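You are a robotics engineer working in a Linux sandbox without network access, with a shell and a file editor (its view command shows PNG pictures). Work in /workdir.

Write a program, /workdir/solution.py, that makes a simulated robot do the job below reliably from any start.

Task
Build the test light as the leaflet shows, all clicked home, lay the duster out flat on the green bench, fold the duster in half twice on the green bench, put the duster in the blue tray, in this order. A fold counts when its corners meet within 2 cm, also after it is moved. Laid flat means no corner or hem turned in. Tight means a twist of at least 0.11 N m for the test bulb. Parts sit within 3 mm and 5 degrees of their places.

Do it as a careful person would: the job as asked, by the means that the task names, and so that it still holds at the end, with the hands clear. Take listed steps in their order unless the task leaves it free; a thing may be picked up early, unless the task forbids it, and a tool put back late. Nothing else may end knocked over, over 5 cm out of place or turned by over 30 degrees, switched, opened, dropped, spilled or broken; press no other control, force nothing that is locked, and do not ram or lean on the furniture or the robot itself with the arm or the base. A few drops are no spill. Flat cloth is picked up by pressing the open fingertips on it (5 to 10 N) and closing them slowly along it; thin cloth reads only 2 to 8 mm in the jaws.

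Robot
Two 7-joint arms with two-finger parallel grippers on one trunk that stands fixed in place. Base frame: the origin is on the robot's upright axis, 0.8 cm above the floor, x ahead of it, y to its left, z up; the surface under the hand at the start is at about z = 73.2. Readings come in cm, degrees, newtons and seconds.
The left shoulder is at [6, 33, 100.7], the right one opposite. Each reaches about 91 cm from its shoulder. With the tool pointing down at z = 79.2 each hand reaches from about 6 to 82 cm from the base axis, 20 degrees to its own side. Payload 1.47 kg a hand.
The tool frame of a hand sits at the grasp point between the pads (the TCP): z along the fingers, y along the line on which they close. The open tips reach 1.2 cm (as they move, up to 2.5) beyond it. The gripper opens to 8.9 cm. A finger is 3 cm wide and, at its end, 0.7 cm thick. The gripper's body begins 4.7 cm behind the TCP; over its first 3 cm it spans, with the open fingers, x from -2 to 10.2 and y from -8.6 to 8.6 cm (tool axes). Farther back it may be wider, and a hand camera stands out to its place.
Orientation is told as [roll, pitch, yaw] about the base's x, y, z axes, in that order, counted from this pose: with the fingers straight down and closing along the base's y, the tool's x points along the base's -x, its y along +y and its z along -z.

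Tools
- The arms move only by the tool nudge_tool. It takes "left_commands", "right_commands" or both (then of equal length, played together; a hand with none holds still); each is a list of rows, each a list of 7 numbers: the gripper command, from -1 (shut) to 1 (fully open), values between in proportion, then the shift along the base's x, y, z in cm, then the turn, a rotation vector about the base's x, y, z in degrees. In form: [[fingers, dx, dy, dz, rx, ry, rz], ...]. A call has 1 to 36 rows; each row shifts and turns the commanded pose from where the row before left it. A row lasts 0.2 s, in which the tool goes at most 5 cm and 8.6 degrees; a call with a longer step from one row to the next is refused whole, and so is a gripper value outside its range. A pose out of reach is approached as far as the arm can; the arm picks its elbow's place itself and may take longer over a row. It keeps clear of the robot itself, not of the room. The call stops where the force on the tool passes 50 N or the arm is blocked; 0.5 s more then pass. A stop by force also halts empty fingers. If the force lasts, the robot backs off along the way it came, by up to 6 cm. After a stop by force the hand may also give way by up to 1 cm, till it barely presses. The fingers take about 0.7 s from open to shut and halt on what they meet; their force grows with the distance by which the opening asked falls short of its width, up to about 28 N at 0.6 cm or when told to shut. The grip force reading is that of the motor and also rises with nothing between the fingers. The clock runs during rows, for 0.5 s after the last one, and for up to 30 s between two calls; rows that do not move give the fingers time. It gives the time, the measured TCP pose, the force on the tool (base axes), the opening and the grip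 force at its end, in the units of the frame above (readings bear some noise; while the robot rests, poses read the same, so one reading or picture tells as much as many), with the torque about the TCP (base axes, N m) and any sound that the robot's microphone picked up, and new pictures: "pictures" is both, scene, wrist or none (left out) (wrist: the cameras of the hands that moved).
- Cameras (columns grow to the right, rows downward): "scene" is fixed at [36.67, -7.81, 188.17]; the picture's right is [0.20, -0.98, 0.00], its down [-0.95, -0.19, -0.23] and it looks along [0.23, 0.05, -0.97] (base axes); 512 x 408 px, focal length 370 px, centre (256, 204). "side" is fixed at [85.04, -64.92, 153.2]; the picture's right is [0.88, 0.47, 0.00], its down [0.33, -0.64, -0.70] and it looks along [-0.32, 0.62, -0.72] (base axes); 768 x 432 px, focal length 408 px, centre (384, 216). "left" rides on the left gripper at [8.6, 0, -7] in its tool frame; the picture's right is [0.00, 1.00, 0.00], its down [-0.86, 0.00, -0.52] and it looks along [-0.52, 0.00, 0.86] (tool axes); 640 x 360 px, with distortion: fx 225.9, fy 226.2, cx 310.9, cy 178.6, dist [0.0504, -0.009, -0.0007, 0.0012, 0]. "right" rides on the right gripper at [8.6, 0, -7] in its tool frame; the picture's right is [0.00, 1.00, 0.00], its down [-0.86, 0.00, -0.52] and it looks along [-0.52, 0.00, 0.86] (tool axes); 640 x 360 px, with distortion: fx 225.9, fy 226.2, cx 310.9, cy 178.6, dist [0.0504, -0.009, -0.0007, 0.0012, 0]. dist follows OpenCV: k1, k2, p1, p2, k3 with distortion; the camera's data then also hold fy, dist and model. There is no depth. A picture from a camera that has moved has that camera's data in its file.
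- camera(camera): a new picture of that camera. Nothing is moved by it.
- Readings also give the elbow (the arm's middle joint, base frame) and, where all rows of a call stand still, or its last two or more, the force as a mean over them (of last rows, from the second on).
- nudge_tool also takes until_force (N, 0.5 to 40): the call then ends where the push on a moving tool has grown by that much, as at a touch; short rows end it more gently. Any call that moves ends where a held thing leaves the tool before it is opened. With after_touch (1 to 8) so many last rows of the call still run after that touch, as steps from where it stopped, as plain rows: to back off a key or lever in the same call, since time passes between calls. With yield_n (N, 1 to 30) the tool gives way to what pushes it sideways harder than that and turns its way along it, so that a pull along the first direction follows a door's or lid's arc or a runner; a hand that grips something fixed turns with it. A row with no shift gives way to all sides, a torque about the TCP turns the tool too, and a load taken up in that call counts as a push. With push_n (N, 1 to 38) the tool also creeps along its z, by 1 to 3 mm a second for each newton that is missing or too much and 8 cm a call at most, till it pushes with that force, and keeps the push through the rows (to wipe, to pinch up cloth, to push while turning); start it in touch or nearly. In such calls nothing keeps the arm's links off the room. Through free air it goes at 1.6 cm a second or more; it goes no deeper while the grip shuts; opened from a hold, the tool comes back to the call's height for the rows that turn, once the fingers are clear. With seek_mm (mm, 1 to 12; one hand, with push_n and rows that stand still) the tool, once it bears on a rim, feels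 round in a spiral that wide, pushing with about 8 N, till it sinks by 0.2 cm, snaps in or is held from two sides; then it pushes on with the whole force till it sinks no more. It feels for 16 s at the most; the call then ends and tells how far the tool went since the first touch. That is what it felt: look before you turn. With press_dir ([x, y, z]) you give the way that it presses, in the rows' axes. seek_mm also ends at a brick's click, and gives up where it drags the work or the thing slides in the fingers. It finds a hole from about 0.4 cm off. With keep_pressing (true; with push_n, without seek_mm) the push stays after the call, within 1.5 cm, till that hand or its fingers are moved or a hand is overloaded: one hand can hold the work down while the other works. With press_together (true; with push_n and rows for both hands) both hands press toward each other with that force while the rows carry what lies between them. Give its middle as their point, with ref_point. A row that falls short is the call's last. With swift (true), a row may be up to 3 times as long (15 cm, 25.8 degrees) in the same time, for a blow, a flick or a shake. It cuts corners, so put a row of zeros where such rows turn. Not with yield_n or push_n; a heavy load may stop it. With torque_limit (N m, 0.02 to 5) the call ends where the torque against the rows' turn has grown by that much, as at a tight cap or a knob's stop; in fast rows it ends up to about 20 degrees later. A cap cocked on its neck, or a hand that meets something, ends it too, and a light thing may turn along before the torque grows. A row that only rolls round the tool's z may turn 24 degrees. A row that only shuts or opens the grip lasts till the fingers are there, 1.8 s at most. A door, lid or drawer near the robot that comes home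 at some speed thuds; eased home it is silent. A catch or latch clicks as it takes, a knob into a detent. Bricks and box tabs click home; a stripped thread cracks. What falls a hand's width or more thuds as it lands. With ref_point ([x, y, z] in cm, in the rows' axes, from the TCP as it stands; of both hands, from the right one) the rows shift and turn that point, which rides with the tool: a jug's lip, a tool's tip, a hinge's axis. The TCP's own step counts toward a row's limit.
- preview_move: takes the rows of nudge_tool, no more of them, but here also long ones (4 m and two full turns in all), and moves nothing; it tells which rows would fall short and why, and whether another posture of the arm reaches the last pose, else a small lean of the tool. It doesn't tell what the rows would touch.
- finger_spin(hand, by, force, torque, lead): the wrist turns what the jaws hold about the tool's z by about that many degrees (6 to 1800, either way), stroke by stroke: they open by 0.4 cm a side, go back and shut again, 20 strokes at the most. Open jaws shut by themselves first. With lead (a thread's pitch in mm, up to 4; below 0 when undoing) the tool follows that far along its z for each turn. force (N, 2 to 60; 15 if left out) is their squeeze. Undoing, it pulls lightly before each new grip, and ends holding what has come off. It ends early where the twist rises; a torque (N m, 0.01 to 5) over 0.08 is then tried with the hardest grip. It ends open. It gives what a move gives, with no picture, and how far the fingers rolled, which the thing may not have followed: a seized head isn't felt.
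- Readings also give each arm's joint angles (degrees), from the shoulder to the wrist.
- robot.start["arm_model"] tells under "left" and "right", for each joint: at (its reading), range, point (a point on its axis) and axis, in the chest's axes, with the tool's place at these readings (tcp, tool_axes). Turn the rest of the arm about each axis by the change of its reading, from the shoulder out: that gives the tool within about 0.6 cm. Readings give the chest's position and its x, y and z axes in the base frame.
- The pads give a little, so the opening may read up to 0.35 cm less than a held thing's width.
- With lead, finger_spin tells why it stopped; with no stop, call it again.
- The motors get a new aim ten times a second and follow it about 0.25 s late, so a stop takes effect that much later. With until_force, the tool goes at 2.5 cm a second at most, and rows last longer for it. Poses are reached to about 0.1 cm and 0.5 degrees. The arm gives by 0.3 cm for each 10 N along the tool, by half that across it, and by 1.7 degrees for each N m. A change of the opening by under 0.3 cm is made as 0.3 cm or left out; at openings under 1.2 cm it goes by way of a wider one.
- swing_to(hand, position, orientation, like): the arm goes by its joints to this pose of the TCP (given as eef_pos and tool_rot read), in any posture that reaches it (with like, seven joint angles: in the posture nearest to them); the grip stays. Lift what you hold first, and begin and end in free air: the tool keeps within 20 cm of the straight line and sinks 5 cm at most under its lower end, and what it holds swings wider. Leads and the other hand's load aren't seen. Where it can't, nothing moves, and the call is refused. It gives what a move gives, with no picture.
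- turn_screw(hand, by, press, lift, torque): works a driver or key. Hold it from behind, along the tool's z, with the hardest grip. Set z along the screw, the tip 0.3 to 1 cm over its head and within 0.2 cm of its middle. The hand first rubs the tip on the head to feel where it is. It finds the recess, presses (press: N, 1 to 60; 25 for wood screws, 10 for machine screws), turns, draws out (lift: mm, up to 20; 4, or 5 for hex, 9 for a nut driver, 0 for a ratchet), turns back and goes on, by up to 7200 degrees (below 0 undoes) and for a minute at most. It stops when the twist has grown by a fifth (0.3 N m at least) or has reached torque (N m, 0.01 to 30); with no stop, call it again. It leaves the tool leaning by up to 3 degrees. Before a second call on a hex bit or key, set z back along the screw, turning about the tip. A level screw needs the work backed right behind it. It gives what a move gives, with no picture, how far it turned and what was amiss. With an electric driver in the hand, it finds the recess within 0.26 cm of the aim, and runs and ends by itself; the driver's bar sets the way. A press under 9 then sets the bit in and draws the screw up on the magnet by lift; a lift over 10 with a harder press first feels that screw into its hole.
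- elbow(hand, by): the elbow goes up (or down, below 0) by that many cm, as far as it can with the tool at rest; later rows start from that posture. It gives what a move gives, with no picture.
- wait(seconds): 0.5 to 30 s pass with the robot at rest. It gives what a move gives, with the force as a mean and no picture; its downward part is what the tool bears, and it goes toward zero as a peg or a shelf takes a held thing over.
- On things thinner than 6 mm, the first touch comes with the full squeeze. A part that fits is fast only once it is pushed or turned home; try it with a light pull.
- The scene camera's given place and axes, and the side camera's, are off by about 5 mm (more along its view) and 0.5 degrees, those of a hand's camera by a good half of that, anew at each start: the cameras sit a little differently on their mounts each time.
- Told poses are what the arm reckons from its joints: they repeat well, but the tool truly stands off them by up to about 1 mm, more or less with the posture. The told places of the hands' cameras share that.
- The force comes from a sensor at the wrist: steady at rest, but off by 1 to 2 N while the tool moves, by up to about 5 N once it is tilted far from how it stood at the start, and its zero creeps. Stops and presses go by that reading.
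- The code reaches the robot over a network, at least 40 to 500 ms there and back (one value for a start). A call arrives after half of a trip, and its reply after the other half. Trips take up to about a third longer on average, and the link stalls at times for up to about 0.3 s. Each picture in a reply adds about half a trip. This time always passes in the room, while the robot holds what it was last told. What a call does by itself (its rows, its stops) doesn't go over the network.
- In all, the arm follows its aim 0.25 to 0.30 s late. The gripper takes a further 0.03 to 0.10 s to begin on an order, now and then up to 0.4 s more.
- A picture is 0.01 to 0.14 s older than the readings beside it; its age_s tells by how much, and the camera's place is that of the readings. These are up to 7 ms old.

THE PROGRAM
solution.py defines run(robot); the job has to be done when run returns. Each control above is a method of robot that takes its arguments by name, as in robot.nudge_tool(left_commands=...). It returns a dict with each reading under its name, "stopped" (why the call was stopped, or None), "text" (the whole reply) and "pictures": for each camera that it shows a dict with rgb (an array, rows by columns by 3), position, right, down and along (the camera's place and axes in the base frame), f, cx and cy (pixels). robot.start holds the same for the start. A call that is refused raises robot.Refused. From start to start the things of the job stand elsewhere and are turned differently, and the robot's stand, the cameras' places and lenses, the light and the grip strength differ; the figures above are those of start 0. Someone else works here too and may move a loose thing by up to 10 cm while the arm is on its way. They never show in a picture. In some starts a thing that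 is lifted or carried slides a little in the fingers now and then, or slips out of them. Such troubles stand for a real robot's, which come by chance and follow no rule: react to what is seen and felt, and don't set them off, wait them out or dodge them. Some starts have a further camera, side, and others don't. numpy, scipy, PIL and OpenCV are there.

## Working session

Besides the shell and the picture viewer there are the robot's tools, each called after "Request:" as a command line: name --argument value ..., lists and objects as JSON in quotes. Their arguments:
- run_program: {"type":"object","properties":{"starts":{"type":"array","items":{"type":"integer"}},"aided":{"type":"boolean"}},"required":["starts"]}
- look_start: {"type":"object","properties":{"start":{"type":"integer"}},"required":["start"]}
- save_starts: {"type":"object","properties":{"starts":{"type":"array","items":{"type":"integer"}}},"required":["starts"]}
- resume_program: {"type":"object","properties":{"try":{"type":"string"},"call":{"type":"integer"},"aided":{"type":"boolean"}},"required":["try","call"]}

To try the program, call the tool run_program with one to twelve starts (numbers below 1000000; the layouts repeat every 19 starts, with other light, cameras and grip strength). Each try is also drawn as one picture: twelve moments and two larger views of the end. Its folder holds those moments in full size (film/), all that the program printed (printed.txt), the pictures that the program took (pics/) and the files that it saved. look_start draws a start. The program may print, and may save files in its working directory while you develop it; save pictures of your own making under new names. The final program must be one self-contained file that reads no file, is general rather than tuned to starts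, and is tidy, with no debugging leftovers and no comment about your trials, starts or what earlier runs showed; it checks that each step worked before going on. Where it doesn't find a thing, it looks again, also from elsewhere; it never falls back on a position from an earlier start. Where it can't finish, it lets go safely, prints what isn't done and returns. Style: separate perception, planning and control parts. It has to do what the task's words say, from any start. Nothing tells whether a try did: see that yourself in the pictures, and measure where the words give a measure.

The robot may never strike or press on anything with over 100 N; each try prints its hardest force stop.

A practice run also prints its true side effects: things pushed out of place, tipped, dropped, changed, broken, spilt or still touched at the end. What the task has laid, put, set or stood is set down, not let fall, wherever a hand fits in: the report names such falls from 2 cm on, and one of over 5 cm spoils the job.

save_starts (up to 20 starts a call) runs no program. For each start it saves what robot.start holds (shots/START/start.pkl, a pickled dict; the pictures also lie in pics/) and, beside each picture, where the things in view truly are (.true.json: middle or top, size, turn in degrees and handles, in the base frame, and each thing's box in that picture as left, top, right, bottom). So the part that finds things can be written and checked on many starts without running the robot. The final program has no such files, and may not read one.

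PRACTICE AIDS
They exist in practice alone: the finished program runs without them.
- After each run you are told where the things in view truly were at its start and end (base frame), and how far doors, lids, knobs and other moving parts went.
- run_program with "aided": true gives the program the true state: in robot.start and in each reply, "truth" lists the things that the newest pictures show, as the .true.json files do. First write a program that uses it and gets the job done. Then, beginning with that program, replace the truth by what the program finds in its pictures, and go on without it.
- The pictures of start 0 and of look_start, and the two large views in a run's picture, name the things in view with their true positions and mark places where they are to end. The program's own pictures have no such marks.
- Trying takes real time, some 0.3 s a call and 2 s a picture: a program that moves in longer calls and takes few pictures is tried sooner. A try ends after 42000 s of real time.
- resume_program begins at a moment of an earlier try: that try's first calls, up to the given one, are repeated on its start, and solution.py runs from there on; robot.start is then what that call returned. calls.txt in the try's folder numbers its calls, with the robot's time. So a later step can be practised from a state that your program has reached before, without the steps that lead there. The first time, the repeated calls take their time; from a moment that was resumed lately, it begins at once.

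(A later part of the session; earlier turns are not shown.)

```bash
cd /workdir && python dev/ps.py 173:170/-34,-33,-32,-31,-28,-27,-21,-20,-14,-13,-7,-6; sed -n 1,119p src/10_models.py | head -120
```

```text
523_right.png 527_right.png 530_right.png 533_right.png 542_right.png 545_right.png 565_left.png 568_left.png 587_left.png 590_left.png 608_left.png 612_left.png # ======================================================================================
# Shapes of the gripper, the kit, the duster and the tray
# ======================================================================================

TIME_LIMIT = 2700  # Seconds on the robot's clock.
FULL_OPENING = 8.88
PAD_HALF_WIDTH = 1.55
ARM_STIFFNESS = 4.5e4  # N cm per radian, about the shoulder.
BOARD_SIZE = np.array([9.0, 18.0, 2.2])
RIM_TOP = 2.8
USUAL_BENCH_HEIGHT = 74
BULB_PITCH = 0.36
TIGHT_TWIST = 0.11  # N m.
DUSTER_SIDE = 27.4
FOLDED_LENGTHS = 27.3, 13.2  # The duster's least length after one and two folds.
TUG_OPENING, TURN_OPENING = 1.5, 7.5
THIN_OVERHANG, THICK_OVERHANG = 1.45, 1.75  # How far a single and a folded hem jut over the bench's edge to be scooped up.
CORNER_INSETS = 1.7, 4.5, 7  # How far from its side the flat duster is held; the less the better.
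STOW_ASIDE = 3.0  # How far from the middle of its hem the folded duster is held.
GRIP_DEPTH = 2.2  # How much of the duster a scoop takes between the fingers.
GRIP_READINGS = (0.1, 0.28), (0.172, 0.33), (0.28, 0.5)  # What the jaws read on a smooth hem after no, one and two folds.
HEM_RUN = 3.0  # How far the hands have gone when the lower hem of the hanging duster comes to rest.
PRESS_HEIGHT = 0.4  # From here the fingertips feel their way down onto the cloth.
TRAY_SIDE, TRAY_HEIGHT, TRAY_FLOOR = 20.0, 2.8, 0.4
CLUTTER_EDGE_HEIGHT, CLUTTER_HEIGHT = 3.6, 7
LEAFLET_HEIGHT, LEAFLET_SLOPE = 28, 2.5
BACK_ROW = 44  # From this far behind the bench's front edge, things may rise as the leaflet does.


def tip_reach(opening):
    """How far the fingertips stand beyond the TCP."""
    return np.interp(opening, [0, 2.2, 3.3, 4.39, 5.5, 6.68, 7.8, 8.88], [2.5, 2.54, 2.48, 2.37, 2.2, 1.96, 1.63, 1.22])


def tips_at(point, rotation, opening=0.0):
    """The tool pose that puts the fingertips at a point."""
    return pose_of(np.asarray(point, float) - rotation[..., :3, 2] * tip_reach(opening), rotation[..., :3, :3])


def gripper_boxes(opening):
    """Low and high corners of boxes round one half of the gripper; the other half is mirrored in y."""
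    tip, pad = tip_reach(opening), opening / 2
    return np.array([[(-PAD_HALF_WIDTH, pad, tip - 4), (PAD_HALF_WIDTH, pad + 0.68, tip)],
                     [(-0.9, pad, tip - 4), (0.9, pad + 1.25, tip - 0.85)],
                     [(-1.4, pad, tip - 5.2), (1.4, pad + 2.4, tip - 3.9)],
                     [(-1.3, 0.6 * pad, -8.5), (1.3, min(pad + 4.9, 8.6), tip - 5.2)],
                     [(-3.4, -1, -26), (3.4, 5.1, -4.3)],
                     [(-6, -1, -26), (5, 3.5, -7.4)],
                     [(5, -1, -12), (11.8, 1.9, -6)]])


def box(low, high):
    return np.array(list(itertools.product(*zip(low, high))), float)


def slab(size_x, size_y, bottom, top):
    return box((-size_x / 2, -size_y / 2, bottom), (size_x / 2, size_y / 2, top))


def lathe(*profile, angles=range(0, 360, 15)):
    """Corners of a body turned about z from (height, radius) pairs."""
    return np.concatenate([at_height(heading(np.array(angles)) * radius, z) for z, radius in profile])


def tube(inner, outer, bottom, top):
    return [lathe(*itertools.product((bottom, top), (inner, outer)), angles=(a, a + 10, a + 20)) for a in range(0, 360, 20)]


def fence(size_x, size_y, wall, bottom, top):
    x, y = size_x / 2, size_y / 2
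    walls = box((x, -y, bottom), (x + wall, y, top)), box((-x, y, bottom), (x, y + wall, top))
    return [corners * [side, side, 1] for side in (1, -1) for corners in walls]


def skin(pieces, step=0.4):
    """Points spread over the faces of convex pieces."""
    points = []
    for piece in pieces:
        count = int(length(np.ptp(piece, axis=0)) / step) + 1
        weights = np.array([(i, j, count - i - j) for i in range(count + 1) for j in range(count + 1 - i)]) / count
        points.append((weights @ piece[ConvexHull(piece).simplices]).reshape(-1, 3))
    points = np.concatenate(points)
    return points[np.unique(np.round(points / step), axis=0, return_index=True)[1]]


@dataclass(eq=False)
class Part:
    """A part of the kit. Its frame has the origin under its middle and z up, as it sits in the test light."""

    name: str
    pieces: list
    colour: str
    seat: np.ndarray
    grip_height: float
    is_round: bool = True
    is_marked: bool = True
    tilts: tuple = (0, 90, 180)
    seat_floor: float = 0.85
    seat_depth: float = 0.6

    def __post_init__(self):
        self.corners = np.concatenate(self.pieces)
        self.size = np.ptp(self.corners, axis=0)
        self.skin = skin(self.pieces)

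    def middle(self, pose):
        return pose[..., :3, 3] + pose[..., :3, 2] * self.size[2] / 2

    def at(self, pose):
        return [apply(pose, piece) for piece in self.pieces]

    def resting(self, place, yaw, tilt):
        """Its pose on the bench top; when it lies, its foot points along `yaw`."""
        rotation = turn(UP * (yaw - 90)) @ turn([tilt, 0, 0])
        lowest = (self.corners @ rotation[2]).min()
        return pose_of(at_height(place[:2] - rotation[:2, 2] * self.size[2] / 2, -lowest), rotation)

    def reversed(self, pose):
        """The lying pose turned end for end."""
```

View /workdir/m.png

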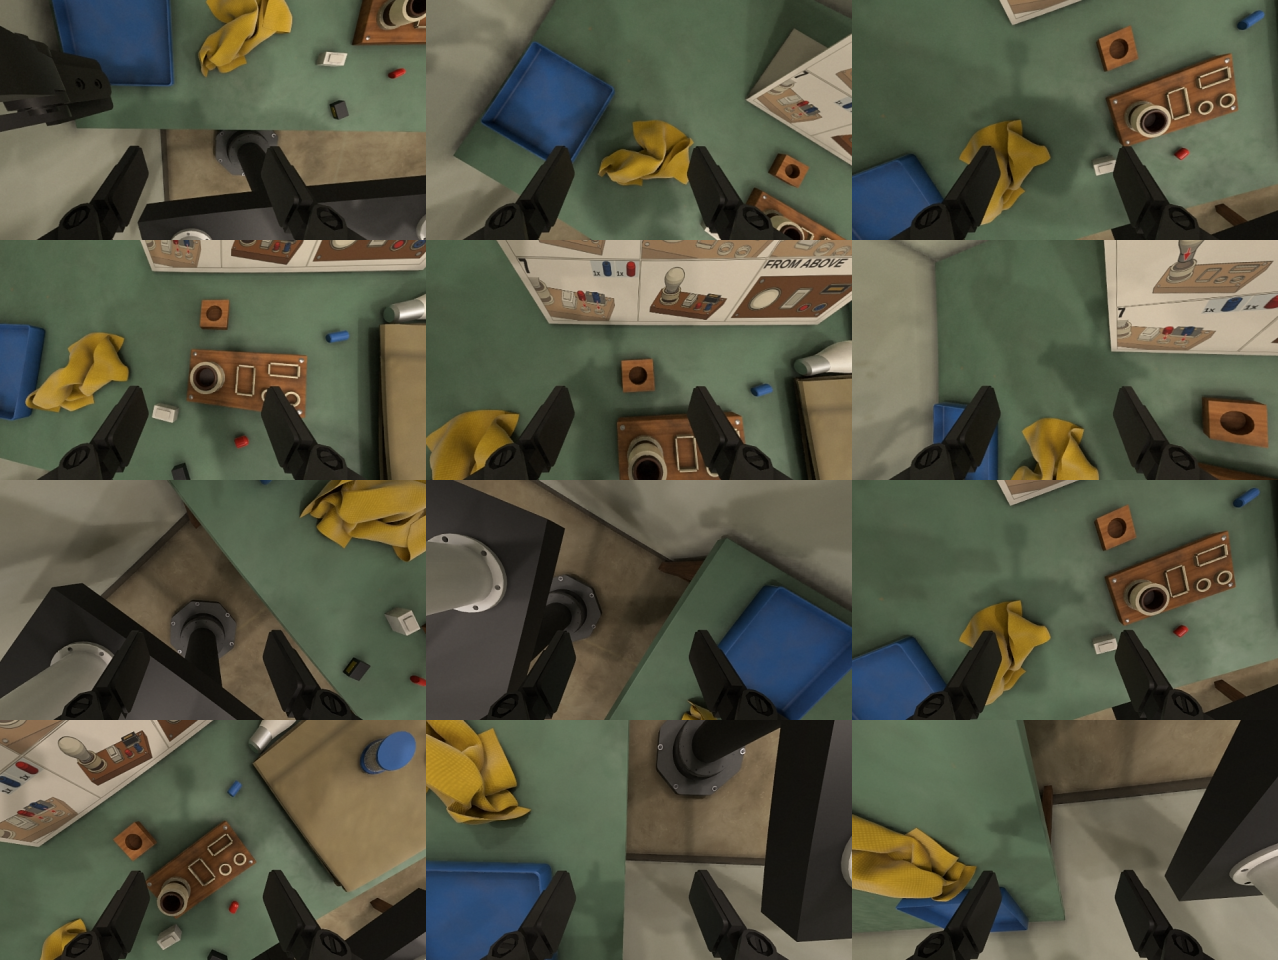

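```bash
cd /workdir && awk 'length>130{print FILENAME":"FNR": "$0}' src/*.py; sed -n 1,45p src/00_head.py
```

```text
src/20_view.py:63:         masks["brown"] = rest & ~(masks["wood"] & (light > 3 * blueness - 0.1)) & ((warmth > 0.25) & (light < 0.1) | (light < -1.7))
src/45_space.py:53:         grief = sum(np.exp(-length(poses[:, :3, 3] - setback[:3, 3]) ** 2 / 30 - 4 * np.sum((poses - setback)[:, :3, :3] ** 2, (1, 2)))
src/50_grasp.py:67:                  - np.minimum(footprints.query(behind)[0].min(0), 7) / 2 + np.maximum(self.scene.low[0] + 14 - places[:, 0], 0) / 3)
src/55_fold.py:67:     """How a hand takes a hem that juts over the bench's front edge, `aside` of its middle, with the camera `facing` left or right.
src/55_fold.py:111:         return self.poses(hem, along, [*stations, *((*station, min(self.last_lean, 0), 0) for station in onward)], rolls=[self.roll] * 4)
src/55_fold.py:118:         return self.poses(hem, along, [*((*station, early_lean, 0) for station in approach), *stations], way_up, rolls, toe * way_up)
src/55_fold.py:123:         costs = [(not 0.5 * lean < early < lean) + (30 - lean) ** 2 / 40 + abs(roll) / 12 + (toe != self.toe) * (15 if way_up > 0 else 1)
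src/55_fold.py:214:             options, costs = zip(*(scoop.landings(at_height(carry.hem + share * offset, 0), carry.along, carry.way_up) for share in shares))
src/55_fold.py:264:         for scoop, (far, cost) in itertools.product(itertools.islice(self.scoops(hand, ends[0], aside), 2), ((17.5, 0), (size, 6))):
src/55_fold.py:272:         """Where at the front edge the plan is easiest to carry out, for a duster of that length, even if it lies a little aside."""
src/60_hand.py:223:         """Comes down on cloth from the first pose, slides it through the next ones under a light push, and goes up to the last."""
src/80_duster.py:110:         """Both hands drag the flat duster to the front edge and lift it. They swing it along briskly, so that its lower end trails."""
src/90_run.py:16:     to_do = [f"fit the {part.name}" for part in KIT] + ["lay the duster flat, fold it twice and put it in the tray", "check the catches"]
"""Build the test light, lay the duster flat, fold it twice and put it in the tray.

Lengths are in cm and angles in degrees. Poses are 4x4 matrices. All planning is done in the
work frame: its origin lies on the bench top under the middle of the test light's board,
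x points to the back of the bench, y to the left and z up.
"""
import itertools
import re
from contextlib import contextmanager, suppress
from copy import copy
from dataclasses import dataclass
from functools import cached_property

import cv2
import numpy as np
from scipy import ndimage, optimize
from scipy.spatial import ConvexHull, cKDTree
from scipy.spatial.transform import Rotation

# ======================================================================================
# Geometry
# ======================================================================================

UP = np.array([0.0, 0.0, 1.0])
BACK = np.array([1.0, 0.0])
TOOL_DOWN = np.diag([-1.0, 1.0, -1.0])


class Failure(Exception):
    """A step of the job can't be finished."""


class Mishap(Exception):
    """One action went wrong; the step may look again and go on."""


class NoWay(Mishap):
    """No clear way leads to a pose."""


class Refusal(Mishap):
    """The robot refused a call and moved nothing."""


def unit(v):
```

```bash
cd /workdir && sed -n 62,69p src/50_grasp.py && python - <<'E'
import sys; sys.path.insert(0,'dev')
from ed import *
sub('20','''        masks["brown"] = rest & ~(masks["wood"] & (light > 3 * blueness - 0.1)) & ((warmth > 0.25) & (light < 0.1) | (light < -1.7))
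''','''        bright_wood = masks["wood"] & (light > 3 * blueness - 0.1)
        masks["brown"] = rest & ~bright_wood & ((warmth > 0.25) & (light < 0.1) | (light < -1.7))
''')
sub('45','''        grief = sum(np.exp(-length(poses[:, :3, 3] - setback[:3, 3]) ** 2 / 30 - 4 * np.sum((poses - setback)[:, :3, :3] ** 2, (1, 2)))
                    for setback in hand.setbacks)
''','''        grief = sum(np.exp(-np.sum((poses - setback) ** 2 * (4, 4, 4, 1 / 30), (1, 2))) for setback in hand.setbacks)
''')
sub('50','''                  - np.minimum(footprints.query(behind)[0].min(0), 7) / 2 + np'''[1:],'''                 - np.minimum(footprints.query(behind)[0].min(0), 7) / 2
                 + np''')
sub('55','''"""How a hand takes a hem that juts over the bench's front edge, `aside` of its middle, with the camera `facing` left or right.
''','''"""How a hand takes a hem that juts over the bench's edge, `aside` of its middle, with the camera `facing` left or right.
''')
sub('55','''        return self.poses(hem, along, [*stations, *((*station, min(self.last_lean, 0), 0) for station in onward)], rolls=[self.roll] * 4)
''','''        onward = [(*station, min(self.last_lean, 0), 0) for station in onward]
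        return self.poses(hem, along, [*stations, *onward], rolls=[self.roll] * 4)
''')
sub('55','''        return self.poses(hem, along, [*((*station, early_lean, 0) for station in approach), *stations], way_up, rolls, toe * way_up)
''','''        approach = [(*station, early_lean, 0) for station in approach]
        return self.poses(hem, along, [*approach, *stations], way_up, rolls, toe * way_up)
''')
sub('55','''        costs = [(not 0.5 * lean < early < lean) + (30 - lean) ** 2 / 40 + abs(roll) / 12 + (toe != self.toe) * (15 if way_up > 0 else 1)
                 for early, lean, roll, toe in styles]
''','''        costs = [(not 0.5 * lean < early < lean) + (30 - lean) ** 2 / 40 + abs(roll) / 12
                 + (toe != self.toe) * (15 if way_up > 0 else 1) for early, lean, roll, toe in styles]
''')
sub('55','''            options, costs = zip(*(scoop.landings(at_height(carry.hem + share * offset, 0), carry.along, carry.way_up) for share in shares))
''','''            hems = at_height(carry.hem + np.outer(shares, offset), 0)
            options, costs = zip(*(scoop.landings(hem, carry.along, carry.way_up) for hem in hems))
''')
sub('55','''        for scoop, (far, cost) in itertools.product(itertools.islice(self.scoops(hand, ends[0], aside), 2), ((17.5, 0), (size, 6))):
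''','''        scoops = itertools.islice(self.scoops(self.hands[0], ends[0], aside), 2)
        for scoop, (far, cost) in itertools.product(scoops, ((17.5, 0), (size, 6))):
''')
sub('55','''        hand, tray, size, carries = self.hands[0], self.scene.tray, DUSTER_SIDE / 2, []
''','''        tray, size, carries = self.scene.tray, DUSTER_SIDE / 2, []
''')
sub('55','''"""Where at the front edge the plan is easiest to carry out, for a duster of that length, even if it lies a little aside."""''','''"""Where at the front edge the plan is easiest for a duster of that length, even if it lies a little aside."""''')
sub('55','''        return places[1 + np.argmin(np.convolve''','''        if min(costs) in (50, 100):
            raise NoWay("there is no room to take it by a hem")
        return places[1 + np.argmin(np.convolve''')
sub('60','''"""Comes down on cloth from the first pose, slides it through the next ones under a light push, and goes up to the last."""''','''"""Comes down on cloth from the first pose, slides it through the next ones, and goes up to the last."""''')
sub('60','''raise Mishap("there is no room to drag it")''','''raise NoWay("there is no room to drag it")''')
sub('80','''raise Mishap("the hands can't reach its corners")''','''raise NoWay("the hands can't reach its corners")''')
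sub('80','''"""Both hands drag the flat duster to the front edge and lift it. They swing it along briskly, so that its lower end trails."""''','''"""Both hands drag the flat duster to the front edge, lift it and swing it along so briskly that its lower end trails."""''')
sub('80','''        for _ in self.cell.rounds(45):
            try:
''','''        """Takes whichever step the duster needs next. If no way is found for one, the bench is looked over anew."""
        dead_ends = 0
        for _ in self.cell.rounds(45):
            try:
''')
sub('80','''                    hand.let_go()
        raise Failure("the duster won't''','''                    hand.let_go()
                if isinstance(mishap, NoWay):
                    dead_ends += 1
                    if dead_ends > 7:
                        break
                    self.survey()
        raise Failure("the duster won't''')
sub('90','''    to_do = [f"fit the {part.name}" for part in KIT] + ["lay the duster flat, fold it twice and put it in the tray", "check the catches"]
''','''    to_do = [f"fit the {part.name}" for part in KIT]
    to_do += ["lay the duster flat, fold it twice and put it in the tray", "check the catches"]
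''')
sub('00','"""No clear way leads to a pose."""','"""No clear way is found for a move."""')
E
awk 'length>130{print FILENAME":"FNR": "$0}' src/*.py; ./build.sh; cat dev/s0.py; cat f1.sh
```

```text
        places = grid((self.scene.low[0] + 5, -14), (19, 32), 1.5).reshape(-1, 2)
        places = places[support(places) == 0]
        footprints = cKDTree(self.space.points[:, :2])
        behind = places - heading(next_hand.outward(places)) * np.array([6, 12])[:, None, None]
        costs = (length(places - self.pose[:2, 3]) / 30 - np.minimum(footprints.query(places)[0], 7)
                 - np.minimum(footprints.query(behind)[0].min(0), 7) / 2 + np.maximum(self.scene.low[0] + 14 - places[:, 0], 0) / 3)
        for hand in (self.hand, next_hand):
            costs += np.maximum(np.abs(length(places - hand.shoulder[:2]) - 54) - 10, 0) / 3
import sys; sys.path.insert(0,'dev')
from lib import *
def first(k):
    class R: start=pickle.load(open('shots/%d/start.pkl'%k,'rb'))
    c=Workcell(Link(R)); P=R.start['pictures']
    views=[View(P[h.side],View.told_pose(P[h.side]),h.pose,h.opening) for h in c.hands]+[View(P['scene'],View.told_pose(P['scene']))]
    frame, share = find_board(views, (15, -65), (100, 65), USUAL_BENCH_HEIGHT + np.arange(-3, 4), range(-45, 46, 3), 0.5)
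    c.left.frame=c.right.frame=frame; views=[v.placed_in(frame) for v in views]; c.scene=Scene(views); return c,views,share
if __name__=='__main__':
  for k in map(int,sys.argv[1:]):
    c,views,share=first(k); S=c.scene; sp=S.space(); out=[]
    for h in c.hands:
        try: sp.route(h,sp.parking(h),8.8,None,True); r='ok'
        except Mishap as e: r='FAIL'
        out.append('%s z%.0f c%.1f e%.0f'%(r,h.pose[2,3],sp.clearance([h.pose],8.8)[0],sp.elbow_room(h,h.read('joint angles')[None])[0]))
    E=inverse(true_frame(shot_truth(k)))@c.left.frame
    print(k,k%19,'%.2f'%share,E[:3,3].round(1),'%.0f'%bearing(E[:3,0]),S.low.round(),S.high.round(),len(S.clutter),'%.0f'%S.clutter[:,2].max(),*out,flush=True)
./build.sh; (python dev/fold1.py 0 1 2 3 4 5 6 7 8 > /tmp/a.txt & python dev/fold1.py 9 10 11 12 13 14 15 16 17 18 > /tmp/b.txt; wait); cat /tmp/a.txt /tmp/b.txt
```

```bash
cd /workdir && python - <<'E'
import sys; sys.path.insert(0,'dev')
from ed import *
block('55','        ys, costs = np.arange(0, self','        return places[1 +','''        ys = np.arange(0, self.scene.tray[1, 3], 2)
        places = np.stack([np.full_like(ys, self.edge - THICK_OVERHANG - 0.15 + size / 2), ys], 1)
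        are_free = [self.room(place, (size, DUSTER_SIDE / 2)) > 0.7 for place in places]
        carries = [is_free and plan(place + np.outer((-size / 2, size / 2), BACK)) for place, is_free in zip(places, are_free)]
        if not any(carries):
            raise NoWay("there is no room to take it by a hem")
        costs = [carry.cost if carry else 50 if is_free else 100 for carry, is_free in zip(carries, are_free)]
''')
E
time ./f1.sh | cut -c1-220
```

```text
 0 l+-10,0/25,10>24r r+0,0/25,10>30 -12,27 w0 c5 7s | y28 l-10,0/25,10>30 -1,28 w180 c3 9s | y26 l-10,0/25,10>18 -8,55 w-0 c7 15s | y22 l-0,0/25,10>18 -8,55 w-0 c4 15s
 1 l+0,0/25,10>30 r+17,17/17,10>30 -8,27 w0 c13 8s | y34 l+0,0/25,10>30 3,34 w180 c2 6s | y34 l+0,0/25,10>18 3,54 w180 c7 15s | y34 l+0,0/25,10>18 -8,54 w-0 c8 14s
 2 l+-10,0/25,0>24r r+0,0/25,10>30 -12,27 w0 c8 8s | y20 l-0,0/25,10>30 3,20 w180 c3 8s | y6 l-0,0/25,10>18 -8,55 w-0 c5 17s | y14 l-0,0/25,10>18 -8,55 w-0 c5 16s
 3 l+-10,0/25,10>24 r+0,0/25,10>30 -8,27 w0 c7 8s | y24 l-10,0/25,10>24r -9,24 w180 c10 6s | y22 l-10,0/25,10>18 -8,55 w0 c7 10s | y26 l-10,0/25,10>18 -8,55 w0 c6 7s
 4 l+-10,0/25,10>30 r+0,0/25,10>24 -7,27 w-180 c7 4s | y24 l-0,0/25,10>30 3,24 w180 c0 9s | y20 l-0,0/25,10>18 -8,55 w-0 c6 15s | y26 l-0,0/25,10>18r -8,55 w-0 c5 15s
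 5 l+-24,0/20,-12>30 r+0,0/25,10>24 -7,27 w-180 c18 5s | y20 r+0,0/25,10>24 3,20 w180 c1 8s | y12 l-0,0/25,10>18 -8,54 w0 c6 10s | y14 l-0,0/25,10>18 -8,54 w0 c5 10s
 6 l+-17,0/20,10>24r r+0,0/25,10>30 -12,27 w0 c12 11s | y22 l-0,0/25,10>30 3,22 w180 c0 9s | y18 l-0,0/25,10>18 -8,54 w-0 c5 16s | y24 l-0,0/25,10>18r -8,54 w-0 c5 15s
 7 l-24,0/20,-12>30 r-17,0/20,10>30 -7,27 w-180 c28 5s | y20 l-0,0/25,10>30 3,20 w180 c0 6s | y12 l-0,0/25,10>18 3,55 w180 c7 10s | y22 l-0,0/25,10>18r -8,55 w-0 c7 10s
 8 l+-10,0/25,0>24r r+0,0/25,10>30 -8,27 w0 c10 11s | y20 l-0,0/25,10>30 3,20 w180 c1 9s | y12 l-0,0/25,10>18 -8,55 w-0 c5 16s | y20 l-0,0/25,10>18 -8,55 w-0 c5 15s
 9 l+-10,0/25,10>24r r+0,0/25,10>30 -12,27 w0 c5 2s | y26 l+-10,0/25,10>30 -1,26 w180 c3 9s | y22 l-10,0/25,10>18 -8,55 w0 c7 14s | y26 l-10,0/25,10>18 -8,55 w0 c6 13s
10 l+-10,0/25,10>24r r+0,0/25,10>30 -12,27 w0 c5 7s | y26 l-10,0/25,10>24 3,26 w180 c3 9s | y14 l-0,0/25,10>18 -9,55 w0 c4 14s | y20 l-0,0/25,10>18 -9,55 w0 c4 12s
11 l+-10,0/25,10>30 r+0,0/25,10>24 -7,27 w-180 c5 1s | y24 l-0,0/25,10>24 3,24 w180 c1 9s | y18 l-0,0/25,10>18 -8,55 w-0 c5 16s | y26 l-0,0/25,10>18 -8,55 w-0 c4 15s
12 l-24,0/20,-12>30 r-24,0/20,10>30 -7,27 w-180 c23 7s | y20 l-0,0/25,10>30 3,20 w180 c0 6s | y14 l-0,0/25,10>18 3,55 w180 c7 11s | y24 l-0,0/25,10>18r -8,55 w-0 c7 10s
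13 l+-10,0/25,10>24r r+0,0/25,10>30 -12,27 w0 c8 9s | y20 l-0,0/25,10>30 3,20 w180 c1 9s | y12 l-0,0/25,10>18 -8,54 w-0 c5 17s | y20 l-0,0/25,10>18 -8,54 w-0 c5 17s
14 l+-17,0/20,10>30 r+0,0/25,10>24 -7,27 w-180 c8 6s | y30 l-0,0/25,10>24 3,30 w180 c1 8s | y26 l-0,0/25,10>18 3,54 w180 c6 12s | y26 l-0,0/25,10>18r -8,54 w-0 c5 13s
15 l+-10,0/25,10>24r r+0,0/25,10>30 -12,27 w0 c5 6s | y28 l-10,0/25,10>30 -1,28 w180 c3 8s | y26 l-10,0/25,10>18 -9,55 w0 c6 13s | y26 l-10,0/25,10>18 -9,55 w0 c5 13s
16 l+-17,0/17,-12>24r r+0,0/20,10>30 -12,27 w0 c19 14s | y20 l-10,0/25,-12>30 3,20 w180 c7 8s | y2 l-0,0/25,10>18 3,54 w180 c7 13s | y6 l-0,0/25,10>18 -8,54 w-0 c7 14s
17 l+-10,0/25,10>24r r+0,0/25,10>30 -12,27 w0 c6 8s | y28 l-0,0/25,10>24 3,28 w180 c1 8s | y24 l-0,0/25,10>18 -9,55 w0 c5 13s | y26 l-0,0/25,10>18 -9,55 w0 c4 11s
18 l+-10,0/25,10>30 r+0,0/25,10>24 -7,27 w-180 c4 4s | y28 l-10,0/25,10>24 -1,28 w180 c3 8s | y26 l-10,0/25,10>18 -9,55 w0 c6 13s | y22 l-0,0/25,10>18 -9,55 w0 c4 12s
real	6m54.056s
user	12m55.018s
sys	0m0.336s
```

```bash
cd /workdir && ./build.sh && cp -r src /tmp/src_180 && wc -l solution.py
```

```text
2415 solution.py
```

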